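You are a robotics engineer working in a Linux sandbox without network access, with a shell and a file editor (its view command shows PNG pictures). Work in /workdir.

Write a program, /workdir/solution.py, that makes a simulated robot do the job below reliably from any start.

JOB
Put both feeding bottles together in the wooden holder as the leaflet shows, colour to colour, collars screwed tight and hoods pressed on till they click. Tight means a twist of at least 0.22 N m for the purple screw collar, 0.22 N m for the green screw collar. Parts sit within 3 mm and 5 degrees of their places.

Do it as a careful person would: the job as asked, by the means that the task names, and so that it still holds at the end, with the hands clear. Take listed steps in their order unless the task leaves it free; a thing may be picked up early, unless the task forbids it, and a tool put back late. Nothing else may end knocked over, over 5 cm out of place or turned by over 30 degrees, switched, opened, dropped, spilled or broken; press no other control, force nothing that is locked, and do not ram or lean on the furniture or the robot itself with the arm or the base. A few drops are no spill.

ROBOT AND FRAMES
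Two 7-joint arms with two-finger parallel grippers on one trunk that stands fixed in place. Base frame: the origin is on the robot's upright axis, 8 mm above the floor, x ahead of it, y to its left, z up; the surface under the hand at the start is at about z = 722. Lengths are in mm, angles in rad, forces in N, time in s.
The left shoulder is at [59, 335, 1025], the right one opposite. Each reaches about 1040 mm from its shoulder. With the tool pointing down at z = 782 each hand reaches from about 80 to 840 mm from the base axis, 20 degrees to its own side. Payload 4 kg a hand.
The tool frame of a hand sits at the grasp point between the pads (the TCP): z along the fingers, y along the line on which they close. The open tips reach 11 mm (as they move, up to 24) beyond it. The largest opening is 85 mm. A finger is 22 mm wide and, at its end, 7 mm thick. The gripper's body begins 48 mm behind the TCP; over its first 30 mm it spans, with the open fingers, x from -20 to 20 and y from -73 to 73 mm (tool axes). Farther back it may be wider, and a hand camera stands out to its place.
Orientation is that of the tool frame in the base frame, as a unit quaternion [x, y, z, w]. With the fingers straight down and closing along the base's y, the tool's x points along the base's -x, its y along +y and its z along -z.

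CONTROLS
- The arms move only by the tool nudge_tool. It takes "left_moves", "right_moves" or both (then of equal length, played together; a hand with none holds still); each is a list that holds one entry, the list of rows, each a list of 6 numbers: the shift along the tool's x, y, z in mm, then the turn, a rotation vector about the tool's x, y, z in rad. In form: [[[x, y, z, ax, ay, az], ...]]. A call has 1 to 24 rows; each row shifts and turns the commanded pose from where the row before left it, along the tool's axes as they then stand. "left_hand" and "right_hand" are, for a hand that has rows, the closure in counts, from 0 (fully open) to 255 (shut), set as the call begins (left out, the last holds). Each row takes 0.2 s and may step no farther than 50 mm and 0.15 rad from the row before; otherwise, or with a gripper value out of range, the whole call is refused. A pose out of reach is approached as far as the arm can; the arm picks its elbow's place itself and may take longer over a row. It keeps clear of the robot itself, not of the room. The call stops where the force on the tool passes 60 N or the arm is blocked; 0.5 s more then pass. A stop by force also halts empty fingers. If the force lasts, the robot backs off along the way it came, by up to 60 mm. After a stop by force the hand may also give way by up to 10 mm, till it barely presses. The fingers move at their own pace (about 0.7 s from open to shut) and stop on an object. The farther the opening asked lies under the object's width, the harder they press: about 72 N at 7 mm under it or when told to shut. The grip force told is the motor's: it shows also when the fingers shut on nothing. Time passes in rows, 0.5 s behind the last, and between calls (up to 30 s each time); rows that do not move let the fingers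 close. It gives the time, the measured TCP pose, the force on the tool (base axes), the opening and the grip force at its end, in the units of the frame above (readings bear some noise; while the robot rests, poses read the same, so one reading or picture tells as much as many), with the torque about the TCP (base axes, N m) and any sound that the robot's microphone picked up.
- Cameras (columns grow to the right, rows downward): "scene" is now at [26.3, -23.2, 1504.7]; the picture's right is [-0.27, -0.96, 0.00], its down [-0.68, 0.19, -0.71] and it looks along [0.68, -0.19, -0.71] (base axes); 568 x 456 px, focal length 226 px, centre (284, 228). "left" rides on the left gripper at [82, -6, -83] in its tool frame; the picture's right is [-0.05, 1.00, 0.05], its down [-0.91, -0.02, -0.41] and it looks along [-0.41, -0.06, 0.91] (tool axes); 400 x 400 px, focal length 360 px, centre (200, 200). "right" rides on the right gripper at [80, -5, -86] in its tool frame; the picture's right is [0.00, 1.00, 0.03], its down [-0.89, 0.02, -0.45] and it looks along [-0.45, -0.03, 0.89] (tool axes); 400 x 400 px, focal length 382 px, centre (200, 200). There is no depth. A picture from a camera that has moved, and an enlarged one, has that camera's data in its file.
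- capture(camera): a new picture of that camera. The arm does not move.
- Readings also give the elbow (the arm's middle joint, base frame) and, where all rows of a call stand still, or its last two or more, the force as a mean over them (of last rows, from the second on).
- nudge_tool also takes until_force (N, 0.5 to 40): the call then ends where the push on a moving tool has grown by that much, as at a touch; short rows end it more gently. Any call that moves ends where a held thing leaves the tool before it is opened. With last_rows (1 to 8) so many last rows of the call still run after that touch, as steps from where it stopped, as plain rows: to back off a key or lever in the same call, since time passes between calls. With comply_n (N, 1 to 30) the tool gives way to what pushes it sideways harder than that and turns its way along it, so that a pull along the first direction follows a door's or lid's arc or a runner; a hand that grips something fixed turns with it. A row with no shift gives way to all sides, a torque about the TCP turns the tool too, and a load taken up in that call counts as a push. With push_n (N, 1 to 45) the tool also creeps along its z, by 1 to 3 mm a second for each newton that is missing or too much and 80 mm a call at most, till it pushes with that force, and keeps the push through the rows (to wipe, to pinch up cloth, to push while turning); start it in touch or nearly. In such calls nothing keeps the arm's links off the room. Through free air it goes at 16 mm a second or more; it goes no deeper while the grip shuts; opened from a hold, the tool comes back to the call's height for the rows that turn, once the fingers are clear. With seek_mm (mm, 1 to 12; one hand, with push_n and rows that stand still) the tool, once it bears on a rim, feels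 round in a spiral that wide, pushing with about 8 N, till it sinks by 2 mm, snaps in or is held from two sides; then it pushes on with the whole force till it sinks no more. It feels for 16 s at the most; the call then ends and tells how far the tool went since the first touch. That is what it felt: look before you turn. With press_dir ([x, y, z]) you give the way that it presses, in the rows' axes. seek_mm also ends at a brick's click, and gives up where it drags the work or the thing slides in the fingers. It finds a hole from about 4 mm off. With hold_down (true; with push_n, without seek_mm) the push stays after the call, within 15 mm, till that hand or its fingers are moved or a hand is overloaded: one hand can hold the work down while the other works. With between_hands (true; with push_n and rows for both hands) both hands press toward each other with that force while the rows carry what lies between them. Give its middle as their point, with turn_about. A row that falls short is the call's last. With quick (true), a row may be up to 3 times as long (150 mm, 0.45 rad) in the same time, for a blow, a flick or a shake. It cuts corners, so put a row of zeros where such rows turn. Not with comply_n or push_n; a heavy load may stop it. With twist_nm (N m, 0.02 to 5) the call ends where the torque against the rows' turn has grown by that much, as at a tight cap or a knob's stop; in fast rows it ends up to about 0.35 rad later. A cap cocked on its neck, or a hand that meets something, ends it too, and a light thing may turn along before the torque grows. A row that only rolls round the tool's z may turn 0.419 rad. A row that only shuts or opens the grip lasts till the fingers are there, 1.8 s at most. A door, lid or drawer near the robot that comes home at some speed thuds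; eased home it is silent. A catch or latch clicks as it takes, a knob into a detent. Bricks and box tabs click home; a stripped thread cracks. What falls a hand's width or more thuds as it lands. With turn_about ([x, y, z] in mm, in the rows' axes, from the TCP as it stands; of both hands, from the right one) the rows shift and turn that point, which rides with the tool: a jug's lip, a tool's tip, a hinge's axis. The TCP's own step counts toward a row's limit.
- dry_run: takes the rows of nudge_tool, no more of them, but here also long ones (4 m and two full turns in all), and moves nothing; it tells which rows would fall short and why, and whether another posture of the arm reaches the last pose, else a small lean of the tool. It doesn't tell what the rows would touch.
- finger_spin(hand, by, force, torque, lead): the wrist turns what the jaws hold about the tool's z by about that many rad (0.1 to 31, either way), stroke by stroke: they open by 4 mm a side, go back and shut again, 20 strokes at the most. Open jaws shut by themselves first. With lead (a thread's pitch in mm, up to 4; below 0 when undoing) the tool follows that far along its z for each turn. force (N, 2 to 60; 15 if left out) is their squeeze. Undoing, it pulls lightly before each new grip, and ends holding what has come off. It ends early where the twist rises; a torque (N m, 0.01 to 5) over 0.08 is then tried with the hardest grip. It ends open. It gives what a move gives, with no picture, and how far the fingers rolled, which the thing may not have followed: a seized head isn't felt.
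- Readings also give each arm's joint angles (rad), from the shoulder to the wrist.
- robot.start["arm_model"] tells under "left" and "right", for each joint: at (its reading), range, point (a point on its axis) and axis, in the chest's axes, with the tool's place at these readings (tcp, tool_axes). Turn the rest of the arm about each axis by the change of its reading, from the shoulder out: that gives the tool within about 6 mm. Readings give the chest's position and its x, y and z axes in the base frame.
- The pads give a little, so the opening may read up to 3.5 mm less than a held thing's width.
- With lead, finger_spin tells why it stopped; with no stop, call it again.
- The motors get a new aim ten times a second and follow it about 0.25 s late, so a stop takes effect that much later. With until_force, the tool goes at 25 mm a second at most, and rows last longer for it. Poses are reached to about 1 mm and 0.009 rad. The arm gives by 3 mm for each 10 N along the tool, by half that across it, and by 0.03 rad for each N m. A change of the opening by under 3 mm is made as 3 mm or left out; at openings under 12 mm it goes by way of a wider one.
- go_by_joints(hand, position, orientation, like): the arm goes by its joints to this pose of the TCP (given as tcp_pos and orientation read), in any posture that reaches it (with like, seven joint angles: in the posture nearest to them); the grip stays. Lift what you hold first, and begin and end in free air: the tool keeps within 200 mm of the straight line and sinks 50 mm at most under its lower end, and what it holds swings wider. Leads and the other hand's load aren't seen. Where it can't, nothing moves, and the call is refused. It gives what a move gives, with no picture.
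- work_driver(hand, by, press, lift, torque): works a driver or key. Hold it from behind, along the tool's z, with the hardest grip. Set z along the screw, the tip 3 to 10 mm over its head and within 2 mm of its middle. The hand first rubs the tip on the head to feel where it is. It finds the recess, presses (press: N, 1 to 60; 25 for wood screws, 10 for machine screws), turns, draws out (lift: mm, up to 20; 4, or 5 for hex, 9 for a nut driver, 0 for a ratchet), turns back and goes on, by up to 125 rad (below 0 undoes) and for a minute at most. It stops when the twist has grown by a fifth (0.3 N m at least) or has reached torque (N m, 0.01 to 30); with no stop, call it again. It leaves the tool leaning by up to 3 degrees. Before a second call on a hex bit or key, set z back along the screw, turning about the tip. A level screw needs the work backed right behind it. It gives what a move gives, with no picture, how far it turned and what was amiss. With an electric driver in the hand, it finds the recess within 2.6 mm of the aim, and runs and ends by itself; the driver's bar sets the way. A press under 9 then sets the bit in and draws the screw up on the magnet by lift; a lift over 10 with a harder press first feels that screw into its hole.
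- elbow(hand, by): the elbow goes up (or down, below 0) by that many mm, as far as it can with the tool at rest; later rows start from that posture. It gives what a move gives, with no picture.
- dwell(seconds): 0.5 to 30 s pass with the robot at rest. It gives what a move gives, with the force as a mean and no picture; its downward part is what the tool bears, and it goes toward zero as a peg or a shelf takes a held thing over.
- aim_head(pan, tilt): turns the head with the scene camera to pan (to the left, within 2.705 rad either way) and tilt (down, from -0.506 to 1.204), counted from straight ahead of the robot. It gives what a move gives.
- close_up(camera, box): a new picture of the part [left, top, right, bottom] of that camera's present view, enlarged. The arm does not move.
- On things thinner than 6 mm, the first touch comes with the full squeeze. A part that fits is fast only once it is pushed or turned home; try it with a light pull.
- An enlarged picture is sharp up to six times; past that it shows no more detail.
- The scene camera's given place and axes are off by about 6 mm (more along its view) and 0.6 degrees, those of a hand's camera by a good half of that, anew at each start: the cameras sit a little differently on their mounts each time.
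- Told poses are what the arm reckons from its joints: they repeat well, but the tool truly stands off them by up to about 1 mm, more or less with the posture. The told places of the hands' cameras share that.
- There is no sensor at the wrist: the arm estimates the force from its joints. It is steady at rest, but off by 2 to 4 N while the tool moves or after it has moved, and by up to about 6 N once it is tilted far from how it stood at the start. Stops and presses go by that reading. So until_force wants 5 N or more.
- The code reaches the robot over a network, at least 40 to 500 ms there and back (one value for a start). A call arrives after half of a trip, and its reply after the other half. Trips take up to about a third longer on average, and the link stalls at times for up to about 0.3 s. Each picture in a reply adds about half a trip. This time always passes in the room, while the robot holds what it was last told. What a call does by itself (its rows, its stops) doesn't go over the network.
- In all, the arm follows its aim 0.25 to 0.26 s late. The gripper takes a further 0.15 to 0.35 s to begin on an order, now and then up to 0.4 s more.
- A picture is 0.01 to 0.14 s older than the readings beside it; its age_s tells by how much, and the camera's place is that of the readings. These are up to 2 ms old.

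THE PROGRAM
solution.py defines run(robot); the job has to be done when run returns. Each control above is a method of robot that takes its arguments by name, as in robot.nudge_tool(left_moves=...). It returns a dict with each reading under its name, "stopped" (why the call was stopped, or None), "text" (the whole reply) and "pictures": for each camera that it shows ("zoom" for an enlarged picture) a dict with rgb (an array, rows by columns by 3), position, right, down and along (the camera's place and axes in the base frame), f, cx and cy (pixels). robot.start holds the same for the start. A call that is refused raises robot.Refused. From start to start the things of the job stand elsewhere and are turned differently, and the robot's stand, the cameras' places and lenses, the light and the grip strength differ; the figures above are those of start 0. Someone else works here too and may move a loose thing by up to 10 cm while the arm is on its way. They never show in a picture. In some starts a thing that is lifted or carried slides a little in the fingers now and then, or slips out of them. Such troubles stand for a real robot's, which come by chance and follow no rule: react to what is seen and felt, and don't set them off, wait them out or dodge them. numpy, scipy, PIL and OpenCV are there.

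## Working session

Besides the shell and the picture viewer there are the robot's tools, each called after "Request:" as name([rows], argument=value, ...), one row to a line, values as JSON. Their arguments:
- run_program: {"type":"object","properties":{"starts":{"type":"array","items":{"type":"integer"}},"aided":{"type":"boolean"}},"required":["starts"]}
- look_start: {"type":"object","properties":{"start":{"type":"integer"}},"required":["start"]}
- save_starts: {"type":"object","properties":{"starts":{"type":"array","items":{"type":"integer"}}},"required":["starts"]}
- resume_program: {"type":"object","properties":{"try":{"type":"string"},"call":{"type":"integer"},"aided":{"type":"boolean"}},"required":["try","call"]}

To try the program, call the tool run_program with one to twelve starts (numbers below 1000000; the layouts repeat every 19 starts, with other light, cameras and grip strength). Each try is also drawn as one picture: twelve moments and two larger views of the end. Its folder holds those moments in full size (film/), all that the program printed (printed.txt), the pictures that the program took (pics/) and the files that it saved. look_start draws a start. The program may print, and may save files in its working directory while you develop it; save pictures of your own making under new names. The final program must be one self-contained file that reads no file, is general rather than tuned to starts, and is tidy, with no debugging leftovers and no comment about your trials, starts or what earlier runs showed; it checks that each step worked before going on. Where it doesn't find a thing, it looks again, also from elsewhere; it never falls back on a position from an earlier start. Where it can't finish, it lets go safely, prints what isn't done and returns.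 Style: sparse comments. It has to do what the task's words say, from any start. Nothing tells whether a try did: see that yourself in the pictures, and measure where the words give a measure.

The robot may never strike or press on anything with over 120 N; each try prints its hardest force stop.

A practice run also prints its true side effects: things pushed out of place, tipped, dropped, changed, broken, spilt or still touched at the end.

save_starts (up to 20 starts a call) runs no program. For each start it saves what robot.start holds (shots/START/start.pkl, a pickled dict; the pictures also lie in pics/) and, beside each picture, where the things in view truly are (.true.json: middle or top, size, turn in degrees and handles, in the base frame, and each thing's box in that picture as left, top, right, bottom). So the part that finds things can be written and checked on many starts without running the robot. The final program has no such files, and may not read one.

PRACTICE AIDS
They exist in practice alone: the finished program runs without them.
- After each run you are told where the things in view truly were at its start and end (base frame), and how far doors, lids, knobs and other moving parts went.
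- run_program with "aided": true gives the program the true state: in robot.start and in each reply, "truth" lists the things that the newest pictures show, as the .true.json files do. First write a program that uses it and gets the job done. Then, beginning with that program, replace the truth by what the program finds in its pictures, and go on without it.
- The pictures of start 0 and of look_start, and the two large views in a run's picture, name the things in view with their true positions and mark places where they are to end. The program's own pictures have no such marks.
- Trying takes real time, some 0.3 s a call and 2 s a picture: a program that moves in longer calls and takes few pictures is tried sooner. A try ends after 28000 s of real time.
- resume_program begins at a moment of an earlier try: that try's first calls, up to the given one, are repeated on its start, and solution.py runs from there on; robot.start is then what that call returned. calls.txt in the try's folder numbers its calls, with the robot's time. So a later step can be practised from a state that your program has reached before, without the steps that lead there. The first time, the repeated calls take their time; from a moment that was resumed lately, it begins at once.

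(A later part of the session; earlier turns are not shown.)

View /workdir/m.png

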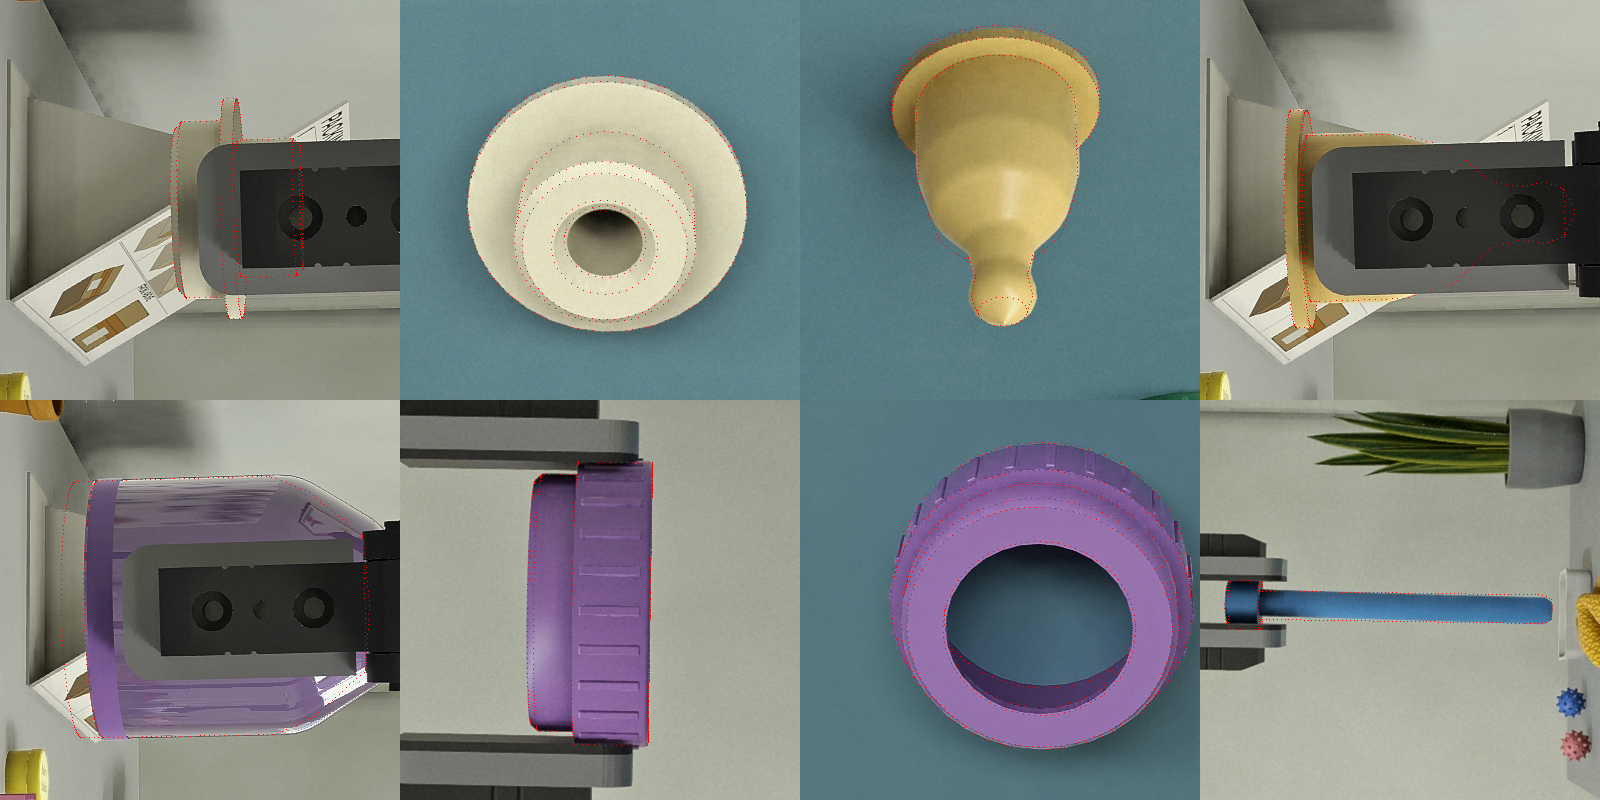

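```bash
cd /workdir && ls -la . src dev && cat src/a_base.py src/b_shapes.py src/c_fit.py
```

```text
.:
total 1624
drwxr-xr-x  8 agent agent    4096 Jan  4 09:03 .
drwxr-xr-x 22 root  root     4096 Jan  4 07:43 ..
drwxr-xr-x  2 agent agent    4096 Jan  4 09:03 dev
-rw-r--r--  1 agent agent 1615996 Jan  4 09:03 m.png
drwxr-xr-x  2 agent agent    4096 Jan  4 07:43 pics
drwxr-xr-x 30 agent agent    4096 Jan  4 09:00 runs
drwxr-xr-x 10 agent agent    4096 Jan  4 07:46 shots
-rw-r--r--  1 agent agent    6161 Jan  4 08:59 solution.py
drwxr-xr-x  2 agent agent    4096 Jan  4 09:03 src
drwxr-xr-x  3 agent agent    4096 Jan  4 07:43 start0

dev:
total 60
drwxr-xr-x 2 agent agent  4096 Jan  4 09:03 .
drwxr-xr-x 8 agent agent  4096 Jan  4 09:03 ..
-rwxr-xr-x 1 agent agent    57 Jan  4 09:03 build.sh
-rw-r--r-- 1 agent agent  1792 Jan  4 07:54 kin0.py
-rw-r--r-- 1 agent agent  4883 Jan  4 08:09 lib0.py
-rw-r--r-- 1 agent agent   716 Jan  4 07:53 mont.py
-rw-r--r-- 1 agent agent 19076 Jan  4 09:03 sol.py
-rw-r--r-- 1 agent agent   568 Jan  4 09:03 t1.py
-rw-r--r-- 1 agent agent  1736 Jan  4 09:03 vt.py
-rw-r--r-- 1 agent agent  2588 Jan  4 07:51 x0.py

src:
total 32
drwxr-xr-x 2 agent agent  4096 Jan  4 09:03 .
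drwxr-xr-x 8 agent agent  4096 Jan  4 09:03 ..
-rw-r--r-- 1 agent agent  2105 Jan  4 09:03 a_base.py
-rw-r--r-- 1 agent agent 10009 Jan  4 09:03 b_shapes.py
-rw-r--r-- 1 agent agent  6962 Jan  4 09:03 c_fit.py
"""Assembles two feeding bottles in their wooden holder.

The head camera maps the table. Every part is a solid of revolution, so the hand
cameras measure it by fitting its outline: on the table, in the fingers and in its
seat. Lengths are in mm; shapes are nominal and share one scale that is measured.
"""
import itertools

import cv2
import numpy as np
from scipy import ndimage
from scipy.optimize import least_squares
from scipy.spatial.transform import Rotation

UP = np.array([0.0, 0.0, 1.0])
SIDES = {"left": 1, "right": -1}
COLOURS = ("purple", "green")


class Trouble(Exception):
    """A step did not work out."""


# ---------------------------------------------------------------- geometry

def unit(v):
    return v / (np.linalg.norm(v, axis=-1, keepdims=True) + 1e-12)


def length(v):
    return float(np.linalg.norm(v))


def turn(w):
    return cv2.Rodrigues(np.asarray(w, float))[0]


def turn_of(R):
    return Rotation.from_matrix(R).as_rotvec()


def wrap(a):
    return (a + np.pi) % (2 * np.pi) - np.pi


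def heading(v):
    return float(np.arctan2(v[1], v[0]))


def level(a):
    return np.array([np.cos(a), np.sin(a), 0.0])


def angle(a, b):
    return float(np.arccos(np.clip(unit(a) @ unit(b), -1, 1)))


def swing(a, b):
    """The shortest rotation that takes direction a to direction b."""
    w = np.cross(a, b)
    if length(w) < 1e-9:
        w = np.cross(a, [0.6, 0.8, 0.01])
    return turn(unit(w) * angle(a, b))


def at_height(p, z):
    return np.array([p[0], p[1], z], float)


def tool_axes(yaw, tilt=0.0):
    """Fingers down, camera on the side `yaw`, tips leaning to that side by `tilt`."""
    return turn(UP * yaw) @ turn([0, -tilt, 0]) @ np.diag([1.0, -1.0, -1.0])


def tip_reach(opening):
    """How far the finger tips stand beyond the TCP."""
    return float(np.interp(opening, [0, 20, 35, 45, 55, 65, 75, 85], [24.3, 24.1, 23.0, 21.7, 20.0, 17.7, 14.8, 11.2]))


def counts(opening):
    widths, closures = [0, 8.8, 18.5, 35.1, 52.5, 68.4, 85.3], [255, 230, 200, 150, 100, 50, 0]
    return int(round(float(np.interp(opening, widths, closures))))


# ---------------------------------------------------------------- shapes

class Lathe:
    """A solid of revolution. Its (r, z) profile runs up the outside and down the inside."""

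    def __init__(self, outer, inner=(), rings=(), paint=None):
        self.profile = np.array(list(outer) + list(inner), float)
        self.outer = np.array(outer, float)
        self.rings = rings
        self.radius, self.height = self.outer.max(axis=0)
        self.paint = np.array(paint, float) if paint else self.profile
        self.solid = np.zeros((int(self.height * 8) + 3, int(self.radius * 8) + 3), np.uint8)
        cv2.fillPoly(self.solid, [np.round(self.profile * 8).astype(np.int32)], 1)
        self.solid = cv2.erode(self.solid, np.ones((3, 3), np.uint8)).astype(bool)
        self.solid[0] = False

    def hides(self, points, eye):
        """Which of the points (own frame) the solid hides from the eye."""
        way = unit(eye - points)
        middle = np.sum((UP * self.height / 2 - points) * way, axis=1)
        span = np.hypot(self.radius, self.height / 2)
        first, last = np.maximum(middle - span, 0.4), np.maximum(middle + span, 0.5)
        steps = first[:, None] + (last - first)[:, None] * np.linspace(0, 1, 70) ** 1.5
        q = points[:, None] + way[:, None] * steps[..., None]
        r = np.minimum(np.hypot(q[..., 0], q[..., 1]) * 8 + 0.5, self.solid.shape[1] - 1).astype(int)
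        z = np.clip(q[..., 2] * 8 + 0.5, 0, self.solid.shape[0] - 1).astype(int)
        return self.solid[z, r].any(axis=1)

    def edges(self, eye, gap):
        """Points and tangents of the outlines and creases that the eye (own frame) sees."""
        rho, azimuth = max(np.hypot(eye[0], eye[1]), 1e-3), heading(eye)
        corners = self.profile
        sides = np.roll(corners, -1, axis=0) - corners
        normals = unit(sides[:, ::-1] * [1, -1])
        found = []

        def circle(r, z, before, after):
            a = np.linspace(0, 2 * np.pi, max(8, int(2 * np.pi * r / gap)), endpoint=False)
            sight = np.stack([rho * np.cos(a) - r, np.full_like(a, eye[2] - z)], axis=1)
            f0, f1 = sight @ before > 0, sight @ after > 0
            sharp = before @ after < 0.75 or before is after
            a = a[(f0 != f1) | (f0 & f1 & sharp)] + azimuth
            zero = np.zeros_like(a)
            found.append(np.stack([r * np.cos(a), r * np.sin(a), z + zero, -np.sin(a), np.cos(a), zero], axis=1))

        for i, ((r, z), side, normal) in enumerate(zip(corners, sides, normals)):
            if r > 0.5:
                circle(r, z, normals[i - 1], normal)
            if abs(normal[0]) < 1e-3 or max(r, r + side[0]) < 0.5:
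                continue
            c = (r * normal[0] - normal[1] * (eye[2] - z)) / (normal[0] * rho)
            if abs(c) < 1:
                n = max(1, int(round(length(side) / gap)))
                rz = corners[i] + side * ((np.arange(n) + 0.5) / n)[:, None]
                for a in (azimuth + np.arccos(c), azimuth - np.arccos(c)):
                    lift = np.array([level(a), UP])
                    found.append(np.hstack([rz @ lift, np.tile(unit(side) @ lift, (n, 1))]))
        wall = np.array([1.0, 0.0])
        for r, z in self.rings:
            circle(r, z, wall, wall)
        found = np.vstack(found)
        found = found[~self.hides(found[:, :3], eye)]
        return found[:, :3], found[:, 3:]

    def patches(self, painted=False):
        """Quadrilaterals that cover the surface, or its coloured part."""
        rz = self.paint if painted else self.profile
        a = np.linspace(0, 2 * np.pi, 17)
        grid = np.stack([np.outer(rz[:, 0], np.cos(a)), np.outer(rz[:, 0], np.sin(a)),
                         np.outer(rz[:, 1], np.ones_like(a))], axis=-1)
        return np.stack([grid[:-1, :-1], grid[1:, :-1], grid[1:, 1:], grid[:-1, 1:]], axis=2).reshape(-1, 4, 3)

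    def distance(self, q):
        """A rough distance of points (own frame) from the solid."""
        z = np.clip(q[..., 2], 0, self.height)
        widest = np.maximum.accumulate(self.outer[::-1, 0])[::-1]
        out = np.hypot(q[..., 0], q[..., 1]) - np.interp(z - 4, self.outer[:, 1], widest)
        over = np.maximum(q[..., 2] - self.height, -q[..., 2])
        return np.hypot(np.maximum(out, 0), np.maximum(over, 0)) + np.minimum(np.maximum(out, over), 0)


class Block:
    """A block with two round holes in its top, on its x axis."""

    def __init__(self, size, pitch, bore, floor):
        self.half = np.array(size[:2]) / 2
        self.height, self.pitch, self.bore, self.floor = size[2], pitch, bore, floor
        self.radius = length(self.half)
        self.top = np.array([[*(self.half * k), self.height] for k in ((1, 1), (-1, 1), (-1, -1), (1, -1))])

    def hides(self, points, eye):
        way = eye - points
        on_top = points + way * ((self.height - points[:, 2]) / way[:, 2])[:, None]
        q = points[:, None] + (on_top - points)[:, None] * np.linspace(0.1, 1, 8)[:, None]
        return (points[:, 2] < self.height - 0.1) & (abs(q[..., :2]) < self.half).all(axis=2).any(axis=1)

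    def edges(self, eye, gap):
        points, tangents = [], []
        for a, b in zip(self.top, np.roll(self.top, -1, axis=0)):
            f = np.linspace(0.05, 0.95, int(length(b - a) / gap / 2))[:, None]
            points.append(a + (b - a) * f)
            tangents.append(unit(b - a) + 0 * f)
        a = np.linspace(0, 2 * np.pi, int(2 * np.pi * self.bore / gap), endpoint=False)
        for x in (-self.pitch, self.pitch):
            points.append(np.stack([x + self.bore * np.cos(a), self.bore * np.sin(a), self.height + 0 * a], axis=1))
            tangents.append(np.stack([-np.sin(a), np.cos(a), 0 * a], axis=1))
        return np.vstack(points), np.vstack(tangents)

    def patches(self, painted=False):
        top, foot = self.top, self.top * [1, 1, 0]
        return np.array([top] + [[top[i - 1], top[i], foot[i], foot[i - 1]] for i in range(4)])

    def distance(self, q):
        return box_distance(q, np.array([*-self.half, 0]), np.array([*self.half, self.height]))


def box_distance(q, low, high):
    d = np.maximum(low - q, q - high)
    return np.linalg.norm(np.maximum(d, 0), axis=-1) + np.minimum(d.max(axis=-1), 0)


SHAPES = {
    "holder": Block((190, 86, 36), pitch=51, bore=27.2, floor=10),
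    "stand": Block((90, 60, 36), pitch=25, bore=5.7, floor=6),
    "bottle": Lathe([(0, 0), (24.5, 0), (26, 1.5), (26, 91), (16.5, 108), (16.5, 122)],
                    [(14.8, 122), (14.8, 60), (0, 60)], rings=[(26, 68), (26, 82)], paint=[(26, 68), (26, 82)]),
    "insert": Lathe([(5, 0), (13.3, 0), (14.3, 1), (14.3, 8), (17.8, 8), (17.8, 10), (11.1, 10), (11.1, 19),
                     (10.1, 20)], [(6.5, 20), (5, 18.5)]),
    "tube": Lathe([(2, 0), (3.2, 0), (4.4, 2), (4.4, 90), (7.5, 90), (7.5, 99), (6.5, 100)], [(2, 100)]),
    "teat": Lathe([(12, 0), (17.8, 0), (17.8, 2.5), (13.6, 2.5), (13.4, 18), (11, 26), (5.5, 32), (4.3, 37),
                   (5, 41), (4, 44), (0, 46)], [(0, 30), (10, 22)]),
    "collar": Lathe([(19.5, 0), (23.1, 0), (23.1, 12), (21, 12), (21, 18), (20, 19)],
                    [(14.5, 19), (14.5, 16.5), (19.5, 16.5)]),
    "hood": Lathe([(22, 0), (24, 0), (24, 36), (21, 43), (12.5, 53), (0, 54)], [(0, 52), (22, 36)],
                  rings=[(24, 4)]),
}


class Body:
    """A shape at a place: `p` is the middle of its foot, the columns of `R` are its axes."""

    def __init__(self, kind, p, scale, R=None, colour=None):
        self.kind, self.colour, self.scale = kind, colour, scale
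        self.shape = SHAPES[kind]
        self.p = np.array(p, float)
        self.R = np.eye(3) if R is None else R
        self.score = 0.0

    @property
    def axis(self):
        return self.R[:, 2]

    @property
    def middle(self):
        return self.at(self.shape.height / 2)

    @property
    def top(self):
        return self.at(self.shape.height)

    def at(self, height):
        return self.p + self.axis * height * self.scale

    def local(self, points):
        return (points - self.p) @ self.R / self.scale

    def world(self, points):
        return points @ self.R.T * self.scale + self.p

    def posed(self, p, R=None):
        return Body(self.kind, p, self.scale, self.R if R is None else R, self.colour)

    def carried(self, p, R):
        """This body, given in a frame at (p, R), in the base frame."""
        return self.posed(p + R @ self.p, R @ self.R)

    def seen_from(self, p, R):
        return self.posed(R.T @ (self.p - p), R.T @ self.R)

    def hides(self, points, eye):
        return self.shape.hides(self.local(points), self.local(eye))

    def distance(self, points):
        return self.shape.distance(self.local(points)) * self.scale

    def edges(self, eye, gap):
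        points, tangents = self.shape.edges(self.local(eye), gap)
        return self.world(points), tangents @ self.R.T

    def hole(self, sign):
        """The middle of the floor of one of a block's holes."""
        return self.world(np.array([sign * self.shape.pitch, 0, self.shape.floor]))


class Fingers:
    """The finger pads and their links, as far as they show in a hand camera."""

    def __init__(self, p, R, opening):
        self.p, self.R, self.half, self.tip = p, R, opening / 2, tip_reach(opening)

    def hides(self, points, eye):
        q, e = (points - self.p) @ self.R, (eye - self.p) @ self.R
        hidden = np.zeros(len(q), bool)
        boxes = [([-12, self.half - 0.8, -60], [12, self.half + 9, self.tip + 1]),
                 ([-9, self.half + 7, -60], [9, self.half + 17, self.tip - 5]),
                 ([-20, self.half - 3, -90], [20, self.half + 34, self.tip - 37])]
        for (low, high), side in itertools.product(boxes, (1, -1)):
            a = q * [1, side, 1]
            way = e * [1, side, 1] - a + 1e-9
            t0, t1 = (low - a) / way, (high - a) / way
            hidden |= np.maximum(np.minimum(t0, t1).max(axis=1), 0) < np.maximum(t0, t1).min(axis=1)
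        return hidden


# ---------------------------------------------------------------- fitting outlines

class View:
    """A picture with its camera: `eye` is its place, the rows of `axes` its right, down and along."""

    def __init__(self, rgb, eye, axes, f, centre):
        self.rgb, self.eye, self.axes, self.f = rgb, eye, axes, f
        self.centre = np.array(centre, float)
        self.size = np.array(rgb.shape[1::-1])
        self._slopes = None

    def project(self, points):
        q = (points - self.eye) @ self.axes.T
        return q[..., :2] / np.maximum(q[..., 2:], 1.0) * self.f + self.centre

    def on_plane(self, pixels, z):
        flat = (np.asarray(pixels, float) - self.centre) / self.f
        ray = np.concatenate([flat, np.ones_like(flat[..., :1])], axis=-1) @ self.axes
        return self.eye + ray * (z - self.eye[2]) / np.minimum(ray[..., 2:], -0.02)

    def mm_per_pixel(self, point):
        return max((point - self.eye) @ self.axes[2], 1.0) / self.f

    def shows(self, pixels, margin=3):
        return ((pixels >= margin) & (pixels < self.size - 1 - margin)).all(axis=-1)

    def shrunk(self, factor):
        if factor > 0.9:
            return self
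        rgb = cv2.resize(self.rgb, None, fx=factor, fy=factor, interpolation=cv2.INTER_AREA)
        return View(rgb, self.eye, self.axes, self.f * factor, (self.centre + 0.5) * factor - 0.5)

    def cropped(self, pixel, half):
        low = np.clip(pixel - half, 0, self.size - 8).astype(int)
        high = np.clip(pixel + half, low + 8, self.size).astype(int)
        return View(self.rgb[low[1]:high[1], low[0]:high[0]], self.eye, self.axes, self.f, self.centre - low)

    def contrast(self, pixels, normals):
        """Edge strength across the normals at the pixels (n, m, 2), in units of the grain."""
        if self._slopes is None:
            image = cv2.GaussianBlur(np.log(self.rgb.astype(np.float32) + 25), (0, 0), 0.9)
            grey = image.mean(axis=2, keepdims=True)
            image = grey + 1.8 * (image - grey)
            dx, dy = cv2.Scharr(image, -1, 1, 0) / 32, cv2.Scharr(image, -1, 0, 1) / 32
            grain = np.clip(np.percentile(np.sqrt((dx * dx + dy * dy).sum(axis=2)), 35), 0.005, 0.012)
            self._slopes = dx / grain, dy / grain
        where = np.ascontiguousarray(pixels, np.float32)
        dx, dy = (cv2.remap(d, where, None, cv2.INTER_LINEAR) for d in self._slopes)
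        nx, ny = (normals[:, None, None, k].astype(np.float32) for k in (0, 1))
        across, along = dx * nx + dy * ny, dy * nx - dx * ny
        across, along = (np.sqrt(np.einsum("ijk,ijk->ij", d, d)) for d in (across, along))
        return np.maximum(across - 1.3 * along, 0)

    def mask(self, body, painted=False):
        mask = np.zeros(self.rgb.shape[:2], np.uint8)
        for quad in np.round(self.project(body.world(body.shape.patches(painted))) * 4).astype(np.int32):
            cv2.fillConvexPoly(mask, quad, 1, shift=2)
        return mask > 0


def image_normals(view, points, tangents):
    return unit(view.project(points + tangents * 0.1) - view.project(points))[:, ::-1] * [1, -1]


def outline(view, body, screens=(), spacing=4.0):
    """A body's visible edges: points in space, their pixels and their normals in the picture."""
    gap = np.clip(spacing * view.mm_per_pixel(body.middle), 0.9, 5.0)
    points, tangents = body.edges(view.eye, gap)
    keep = view.shows(view.project(points))
    for screen in screens:
        keep &= ~screen.hides(points, view.eye)
    points, tangents = points[keep], tangents[keep]
    return points, view.project(points), image_normals(view, points, tangents)


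def nearest_edges(view, pixels, normals, reach):
    """For each pixel, the offset along its normal of the likeliest edge, and how clear that is (0 to 1)."""
    offsets = np.arange(-np.ceil(reach) - 0.5, np.ceil(reach) + 0.6, 0.5)
    c = view.contrast(pixels[:, None] + normals[:, None] * offsets[:, None], normals)
    before, here, after = c[:, :-2], c[:, 1:-1], c[:, 2:]
    clear = here ** 2 / (here ** 2 + 6) * ((here >= before) & (here > after))
    k = np.argmax(clear * here ** 0.15 * np.exp(-(offsets[1:-1] / reach) ** 2), axis=1)
    a, b, d, clear = (v[np.arange(len(k)), k] for v in (before, here, after, clear))
    return offsets[k + 1] + 0.25 * np.clip((a - d) / (a - 2 * b + d - 1e-6), -1, 1), clear


def slide(view, body, screens, reach):
    """The shift in pixels, up to `reach` mm, that lays the body's outline best on the picture's edges."""
    small = view.shrunk(view.mm_per_pixel(body.middle) / max(0.3, reach / 26))
    _, pixels, normals = outline(small, body, screens, 3.0)
    if len(pixels) < 10:
        return np.zeros(2)
    n = int(np.ceil(reach / small.mm_per_pixel(body.middle)))
    shifts = np.mgrid[-n:n + 1, -n:n + 1].reshape(2, -1).T
    shifts = shifts[np.hypot(*shifts.T) <= n]
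    skip = len(pixels) // 160 + 1
    c = small.contrast(pixels[::skip, None] + shifts, normals[::skip])
    score = (c / (c + 5)).mean(axis=0) * (1 - 0.1 * (np.hypot(*shifts.T) / n) ** 2)
    return shifts[np.argmax(score)] * view.f / small.f


def freedom(shift, tilt=(0, 0, 0), R=np.eye(3)):
    """How far a fit may move a body: expected errors along and about the columns of R."""
    return np.kron(np.eye(2), R) * np.array([*shift, *tilt], float)


def fit(view, guess, free, screens=(), search=0.0, reach=2.0, pivot=None):
    """The body near `guess` whose outline matches the picture; its score is the share that does."""
    pivot = guess.middle if pivot is None else pivot

    def posed(x):
        d = free @ x
        R = turn(d[3:])
        return guess.posed(pivot + d[:3] + R @ (guess.p - pivot), R @ guess.R)

    def flow(points, x):
        arm = points - pivot - (free @ x)[:3]
        moves = free[:3].T[:, None] + np.cross(free[3:].T[:, None], arm)
        return (view.project(points + moves * 1e-3) - view.project(points)) * 1e3

    x = np.zeros(6)
    if search:
        J = flow(guess.middle[None], x)[:, 0].T
        x = J.T @ np.linalg.solve(J @ J.T + 0.01 * np.eye(2), slide(view, guess, screens, search))
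    fine = view.mm_per_pixel(guess.middle)
    tolerance = max(0.22, 0.9 * fine)
    for span in np.geomspace(max(reach, 2.5 * fine), 2 * tolerance, 6):
        points, pixels, normals = outline(view, posed(x), screens)
        if len(points) < 12:
            return posed(x)
        offset, clear = nearest_edges(view, pixels, normals, span / fine)
        J = (flow(points, x) * normals).sum(axis=2).T * fine
        step = np.zeros(6)
        for spread in (span, span / 2, span / 3):
            w = clear / (1 + ((offset * fine - J @ step) / spread) ** 2) ** 2
            w *= min(1, 60 / len(w)) / tolerance ** 2
            step = np.linalg.solve((J.T * w) @ J + np.eye(6), (J.T * w) @ offset * fine - x)
        x = x + step
    body = posed(x)
    body.score = float(np.mean(clear * np.exp(-0.5 * ((offset * fine - J @ step) / tolerance) ** 2)))
    return body
```

```bash
cd /workdir && cat dev/lib0.py dev/vt.py dev/t1.py dev/build.sh dev/mont.py; cat solution.py; ls runs shots
```

```text
import numpy as np, pickle, time, os
from scipy.spatial.transform import Rotation as Rot
def Rz(a): return Rot.from_rotvec([0,0,a]).as_matrix()
def Ry(a): return Rot.from_rotvec([0,a,0]).as_matrix()
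DOWN=np.diag([-1.,1,-1])
def ori(yaw,tilt=0,roll=0):
    return Rz(yaw)@Ry(-tilt)@DOWN@Rz(roll)
class B:
    def __init__(s,robot):
        s.robot=robot; s.r=robot.start; s.n=0
    def call(s,name,show=False,**k):
        s.n+=1
        r=getattr(s.robot,name)(**k)
        if 'left_tcp_pos' in r: s.r=r
        if show or r.get('stopped'):
            keep=[l for l in r['text'].split('\n') if not any(w in l for w in('chest','head pan','elbow:','joint angles','joints allow','mean force','stops so far','orientation','clock'))]
            if isinstance(show,str): keep=[l for l in keep if not l.startswith('left_' if show=='right' else 'right_')]
            print(s.n,name,' | '.join(keep).replace('right_','').replace('left_','').replace('the force on the tool changed by as much as was asked; the commanded pose now lies on the row',''))
        return r
    def pose(s,h):
        return np.array(s.r[h+'_tcp_pos']),Rot.from_quat(s.r[h+'_orientation']).as_matrix()
    def move(s,h,p=None,R=None,step=45,grip=None,still=0,show=False,**k):
        p0,R0=s.pose(h)
        p=p0 if p is None else np.array(p,float); R=R0 if R is None else R
        w=Rot.from_matrix(R0.T@R).as_rotvec()
        n=int(max(1,np.ceil(np.linalg.norm(p-p0)/step),np.ceil(np.linalg.norm(w)/.14)))
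        rows=[]
        for i in range(n):
            Ri=R0@Rot.from_rotvec(w*i/n).as_matrix()
            rows.append([*map(float,Ri.T@(p-p0)/n),*map(float,w/n)])
        rows+=[[0.]*6]*still
        if grip is not None: k[h+'_hand']=int(grip)
        for i in range(0,len(rows),24):
            r=s.call('nudge_tool',show=show and h,**{h+'_moves':[rows[i:i+24]]},**k)
            if r['stopped']: break
        return r
    def rows(s,h,rows,grip=None,show=True,**k):
        if grip is not None: k[h+'_hand']=int(grip)
        return s.call('nudge_tool',show=show and h,**{h+'_moves':[rows]},**k)
    def grip(s,h,c,show=True): return s.rows(h,[[0.]*6],grip=c,show=show)
    def truth(s,name,near=None):
        c=[o for o in s.r['truth'] if name in o['name']]
        if near is not None: c.sort(key=lambda o:np.hypot(*(np.array(o['centre'][:2])-near[:2])))
        return c[0]
    def zoom(s,h,P,size):
        c=s.call('capture',camera=h)['pictures'][h]
        d=np.array(P)-c['position']; z=d@c['along']
        u=c['cx']+c['f']*(d@c['right'])/z; v=c['cy']+c['f']*(d@c['down'])/z
        a=max(34,size/2*c['f']/z)
        H,W=c['rgb'].shape[:2]
        return s.call('close_up',camera=h,box=[int(max(0,u-a)),int(max(0,v-a)),int(min(W,u+a)),int(min(H,v+a))])
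def expm(w):
    a=np.linalg.norm(w)
    if a<1e-12: return np.eye(3)
    x,y,z=np.asarray(w)/a; K=np.array([[0,-z,y],[z,0,-x],[-y,x,0]])
    return np.eye(3)+np.sin(a)*K+(1-np.cos(a))*K@K
class Kin:
    def __init__(s,start,h):
        m=start['arm_model'][h]; o=np.array(start['chest position']); A=np.array(start['chest axes']).T
        s.q0=np.array(m['at']); s.lim=np.array(m['range'])
        s.pt=np.array(m['point'])@A.T+o; s.ax=np.array(m['axis'])@A.T
        s.ax/=np.linalg.norm(s.ax,axis=1)[:,None]
        s.p=A@np.array(m['tcp'])+o; s.R=A@np.array(m['tool_axes']).T
    def fk(s,q):
        R=np.eye(3);t=np.zeros(3);P=[];X=[]
        for i in range(7):
            P.append(R@s.pt[i]+t);X.append(R@s.ax[i])
            E=expm(s.ax[i]*(q[i]-s.q0[i])); t=t+R@(s.pt[i]-E@s.pt[i]); R=R@E
        return R@s.p+t,R@s.R,np.array(P),np.array(X)
    def ik(s,p,R,q,n=60):
        q=np.array(q,float)
        for k in range(n):
            pp,RR,P,X=s.fk(q)
            e=np.r_[(p-pp)/300,Rot.from_matrix(R@RR.T).as_rotvec()]
            J=np.vstack([np.cross(X,pp-P).T/300,X.T])
            Ji=J.T@np.linalg.inv(J@J.T+1e-3*np.eye(6))
            g=np.zeros(7); g[2]=-.3*q[2]*(k<n-8)
            d=Ji@e+(np.eye(7)-Ji@J)@g
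            q=np.clip(q+d*min(1,.4/(abs(d).max()+1e-9)),s.lim[:,0],s.lim[:,1])
        return q,np.linalg.norm(e)*300
    def best(s,p,R):
        p=np.array(p,float);out=[]
        w=p-R[:,2]*310-s.pt[1]; az=np.arctan2(w[1],w[0])
        for q7 in(-2,0,2):
            for q6 in (1,-1):
                out.append(s.ik(p,R,[az*s.ax[0][2],.6,0,1.3,0,q6,q7]))
        return min(out,key=lambda o:o[1]+.1*np.abs(o[0][[2,4]]).sum())
def tool(yaw,tilt=0):
    # camera on the side 'yaw'; fingers lean toward it by tilt
    return Rz(yaw)@Ry(-tilt)@np.diag([1.,-1,-1])
def cnt(w): return int(round(np.clip(np.interp(w,[0,8.8,18.5,35.1,52.5,68.4,85.3],[255,230,200,150,100,50,0]),0,255)))
def gbj(b,h,p,R):
    q,e=Kin(pickle.load(open('/workdir/shots/0/start.pkl','rb')),h).best(p,R)
    r=b.call('go_by_joints',hand=h,position=list(map(float,p)),orientation=Rot.from_matrix(R).as_quat().tolist(),like=q.tolist())
from sol import *
import json,pickle,glob
from PIL import Image
from mont import mont
np.set_printoptions(precision=2,suppress=True,linewidth=170)
def mk(c,rgb=None):
    A=np.array([c['right'],c['down'],c['along']]); u,_,vt=np.linalg.svd(A)
    return View(c['rgb'] if rgb is None else rgb,np.array(c['position'],float),u@vt,c['f'],[c['cx']-.5,c['cy']-.5])
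def load(f):
    f=glob.glob('/workdir/runs/'+f.split('/')[0]+'*/pics/'+f.split('/')[1]+'*.png')[0]
    return mk(json.load(open(f[:-3]+'json')),np.array(Image.open(f).convert('RGB')))
def draw(v,bodies,screens=(),k=1,txt=None,col=(255,0,0)):
    im=cv2.resize(v.rgb,None,fx=k,fy=k,interpolation=cv2.INTER_CUBIC)
    for b in bodies:
        for u in outline(v,b,screens)[1]:
            x,y=np.round((u+.5)*k-.5).astype(int); im[y,x]=col
    if txt: cv2.putText(im,txt,(2,12),0,.4,(255,255,0))
    return im
def resid(v,b,screens=(),reach=1.2):
    "per profile feature: signed radial residual etc"
    P,px,n=outline(v,b,screens); f=v.mm_per_pixel(b.middle); o,c=nearest_edges(v,px,n,reach/f); return b.local(P),px+n*o[:,None],n,c
def section(v,b,k=10,pad=3):
    "resample the picture on the plane through the axis"
    side=unit(np.cross(b.axis,v.eye-b.p)); R=b.shape.radius+pad; H=b.shape.height+pad
    r,z=np.meshgrid(np.arange(-R,R,1/k),np.arange(H,-pad,-1/k))
    uv=v.project(b.p+b.scale*(r[...,None]*side+z[...,None]*b.axis)).astype(np.float32)
    im=cv2.remap(v.rgb,uv,None,cv2.INTER_CUBIC)
    for sg in(1,-1):
        pts=np.c_[(sg*b.shape.outer[:,0]+R)*k,(H-b.shape.outer[:,1])*k]
        if sg>0: cv2.polylines(im,[np.round(pts).astype(np.int32)],False,(255,0,0))
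    for zz in range(0,int(H),5): im[int((H-zz)*k),:6 if zz%10 else 14]=(255,255,0)
    return im
from vt import *
s=.962; F=freedom((5,5,5),(.03,.03,0)); ims=[]
for f,kind,p in [('005/020','insert',[683.9,-150.8,993.5-28.8]),('004/036','insert',[531,-200,722.5]),('004/016','teat',[582,-2,722.3]),('005/040','teat',[683.3,-150.6,981.1-29.4]),('005/061','hood',[683.6,-150.5,980.4-29.8]),('006/023','collar',[638.9,143.5,1030.6-24.8]),('004/063','collar',[535,230,722.3]),('006/062','tube',[638,144.5,1072.2-104.2])]:
    v=load(f); b=fit(v,Body(kind,p,s),F,search=8); print(kind,b.p-p,b.axis,round(b.score,2)); ims.append(draw(v,[b],k=1))
mont(ims,cols=4,size=500)
#!/bin/bash
cd /workdir; cat src/[a-z]_*.py > dev/sol.py
import sys,numpy as np
from PIL import Image, ImageDraw
def mont(files,out='/workdir/m.png',cols=4,size=400):
    ims=[]
    for f in files:
        im=Image.open(f).convert('RGB') if isinstance(f,str) else Image.fromarray(f)
        im.thumbnail((size,size)) if max(im.size)>size else None
        if isinstance(f,str): ImageDraw.Draw(im).text((2,2),f.split('/')[-1][:-4],fill=(255,255,0))
        ims.append(im)
    w=max(i.width for i in ims);h=max(i.height for i in ims)
    M=Image.new('RGB',(w*min(cols,len(ims)),h*((len(ims)+cols-1)//cols)))
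    for k,i in enumerate(ims): M.paste(i,(k%cols*w,k//cols*h))
    M.save(out)
if __name__=='__main__': mont(sys.argv[3:],cols=int(sys.argv[1]),size=int(sys.argv[2]))
import numpy as np, pickle, time, os
from scipy.spatial.transform import Rotation as Rot
def Rz(a): return Rot.from_rotvec([0,0,a]).as_matrix()
def Ry(a): return Rot.from_rotvec([0,a,0]).as_matrix()
DOWN=np.diag([-1.,1,-1])
def ori(yaw,tilt=0,roll=0):
    return Rz(yaw)@Ry(-tilt)@DOWN@Rz(roll)
class B:
    def __init__(s,robot):
        s.robot=robot; s.r=robot.start; s.n=0
    def call(s,name,show=False,**k):
        s.n+=1
        r=getattr(s.robot,name)(**k)
        if 'left_tcp_pos' in r: s.r=r
        if show or r.get('stopped'):
            keep=[l for l in r['text'].split('\n') if not any(w in l for w in('chest','head pan','elbow:','joint angles','joints allow','mean force','stops so far','orientation','clock'))]
            if isinstance(show,str): keep=[l for l in keep if not l.startswith('left_' if show=='right' else 'right_')]
            print(s.n,name,' | '.join(keep).replace('right_','').replace('left_','').replace('the force on the tool changed by as much as was asked; the commanded pose now lies on the row',''))
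        return r
    def pose(s,h):
        return np.array(s.r[h+'_tcp_pos']),Rot.from_quat(s.r[h+'_orientation']).as_matrix()
    def move(s,h,p=None,R=None,step=45,grip=None,still=0,show=False,**k):
        p0,R0=s.pose(h)
        p=p0 if p is None else np.array(p,float); R=R0 if R is None else R
        w=Rot.from_matrix(R0.T@R).as_rotvec()
        n=int(max(1,np.ceil(np.linalg.norm(p-p0)/step),np.ceil(np.linalg.norm(w)/.14)))
        rows=[]
        for i in range(n):
            Ri=R0@Rot.from_rotvec(w*i/n).as_matrix()
            rows.append([*map(float,Ri.T@(p-p0)/n),*map(float,w/n)])
        rows+=[[0.]*6]*still
        if grip is not None: k[h+'_hand']=int(grip)
        for i in range(0,len(rows),24):
            r=s.call('nudge_tool',show=show and h,**{h+'_moves':[rows[i:i+24]]},**k)
            if r['stopped']: break
        return r
    def rows(s,h,rows,grip=None,show=True,**k):
        if grip is not None: k[h+'_hand']=int(grip)
        return s.call('nudge_tool',show=show and h,**{h+'_moves':[rows]},**k)
    def grip(s,h,c,show=True): return s.rows(h,[[0.]*6],grip=c,show=show)
    def truth(s,name,near=None):
        c=[o for o in s.r['truth'] if name in o['name']]
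        if near is not None: c.sort(key=lambda o:np.hypot(*(np.array(o['centre'][:2])-near[:2])))
        return c[0]
    def zoom(s,h,P,size):
        c=s.call('capture',camera=h)['pictures'][h]
        d=np.array(P)-c['position']; z=d@c['along']
        u=c['cx']+c['f']*(d@c['right'])/z; v=c['cy']+c['f']*(d@c['down'])/z
        a=max(34,size/2*c['f']/z)
        H,W=c['rgb'].shape[:2]
        return s.call('close_up',camera=h,box=[int(max(0,u-a)),int(max(0,v-a)),int(min(W,u+a)),int(min(H,v+a))])
def expm(w):
    a=np.linalg.norm(w)
    if a<1e-12: return np.eye(3)
    x,y,z=np.asarray(w)/a; K=np.array([[0,-z,y],[z,0,-x],[-y,x,0]])
    return np.eye(3)+np.sin(a)*K+(1-np.cos(a))*K@K
class Kin:
    def __init__(s,start,h):
        m=start['arm_model'][h]; o=np.array(start['chest position']); A=np.array(start['chest axes']).T
        s.q0=np.array(m['at']); s.lim=np.array(m['range'])
        s.pt=np.array(m['point'])@A.T+o; s.ax=np.array(m['axis'])@A.T
        s.ax/=np.linalg.norm(s.ax,axis=1)[:,None]
        s.p=A@np.array(m['tcp'])+o; s.R=A@np.array(m['tool_axes']).T
    def fk(s,q):
        R=np.eye(3);t=np.zeros(3);P=[];X=[]
        for i in range(7):
            P.append(R@s.pt[i]+t);X.append(R@s.ax[i])
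            E=expm(s.ax[i]*(q[i]-s.q0[i])); t=t+R@(s.pt[i]-E@s.pt[i]); R=R@E
        return R@s.p+t,R@s.R,np.array(P),np.array(X)
    def ik(s,p,R,q,n=60):
        q=np.array(q,float)
        for k in range(n):
            pp,RR,P,X=s.fk(q)
            e=np.r_[(p-pp)/300,Rot.from_matrix(R@RR.T).as_rotvec()]
            J=np.vstack([np.cross(X,pp-P).T/300,X.T])
            Ji=J.T@np.linalg.inv(J@J.T+1e-3*np.eye(6))
            g=np.zeros(7); g[2]=-.3*q[2]*(k<n-8)
            d=Ji@e+(np.eye(7)-Ji@J)@g
            q=np.clip(q+d*min(1,.4/(abs(d).max()+1e-9)),s.lim[:,0],s.lim[:,1])
        return q,np.linalg.norm(e)*300
    def best(s,p,R):
        p=np.array(p,float);out=[]
        w=p-R[:,2]*310-s.pt[1]; az=np.arctan2(w[1],w[0])
        for q7 in(-2,0,2):
            for q6 in (1,-1):
                out.append(s.ik(p,R,[az*s.ax[0][2],.6,0,1.3,0,q6,q7]))
        return min(out,key=lambda o:o[1]+.1*np.abs(o[0][[2,4]]).sum())
def tool(yaw,tilt=0):
    # camera on the side 'yaw'; fingers lean toward it by tilt
    return Rz(yaw)@Ry(-tilt)@np.diag([1.,-1,-1])
def cnt(w): return int(round(np.clip(np.interp(w,[0,8.8,18.5,35.1,52.5,68.4,85.3],[255,230,200,150,100,50,0]),0,255)))
def gbj(b,h,p,R):
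    q,e=Kin(pickle.load(open('/workdir/shots/0/start.pkl','rb')),h).best(p,R)
    r=b.call('go_by_joints',hand=h,position=list(map(float,p)),orientation=Rot.from_matrix(R).as_quat().tolist(),like=q.tolist())
def run(robot):
    b=B(robot); t0=time.time(); D={'start':robot.start}
    gbj(b,'left',[330,520,1060],tool(0.6)); gbj(b,'right',[330,-520,1060],tool(-.6))
    b.call('aim_head',pan=0.,tilt=.9)
    D['scene']=b.call('capture',camera='scene'); T=b.r['truth']
    D['tiles']=[robot.close_up(camera='scene',box=[x,y,x+162,y+130]) for y in(125,225) for x in(50,160,270,380)]
    print(time.time()-t0,b.r['clock'])
    for h,sg in(('left',1),('right',-1)):
        S=np.array([60,335*sg])
        o=min([o for o in T if 'collar' in o['name'] or 'insert' in o['name']],key=lambda o:abs(np.linalg.norm(o['centre'][:2]-S)-480))
        P=np.array(o['centre']); az=np.arctan2(P[1]-S[1],P[0]-S[0]); L=D[h]=[]; D[h+'_obj']=o
        for i,(y,t,d) in enumerate([(0,0,190),(-2.1,0,190),(2.1,0,190),(0,0,330),(0,.4,200),(0,-.25,200)]):
            R=tool(az+y,t); p=P-R[:,2]*d
            if i==0: gbj(b,h,p+[0,0,60],R)
            if i==2: b.move(h,p,tool(az))
            b.move(h,p,R)
            z=b.zoom(h,P,80); L.append((b.r,z))
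            if i in(0,1):
                b.grip(h,cnt(30),False); L.append((b.call('capture',camera=h),None)); b.grip(h,0,False)
        gbj(b,h,[330,520*sg,1060],tool(0.6*sg))
    pickle.dump(D,open('data.pkl','wb')); print(time.time()-t0,b.r['clock'])
runs:
001_start0
003_start0
004_start0
005_start0
006_start0
007_start0
008_start0
009_start0
010_start0
011_start0
012_start0
013_start0
014_start0
014_start3
014_start5
015_start0
015_start3
016_start0
017_start0
018_start0
019_start19
019_start20
019_start21
019_start22
019_start23
019_start24
019_start25
019_start26

shots:
0
1
2
3
4
5
6
7
```

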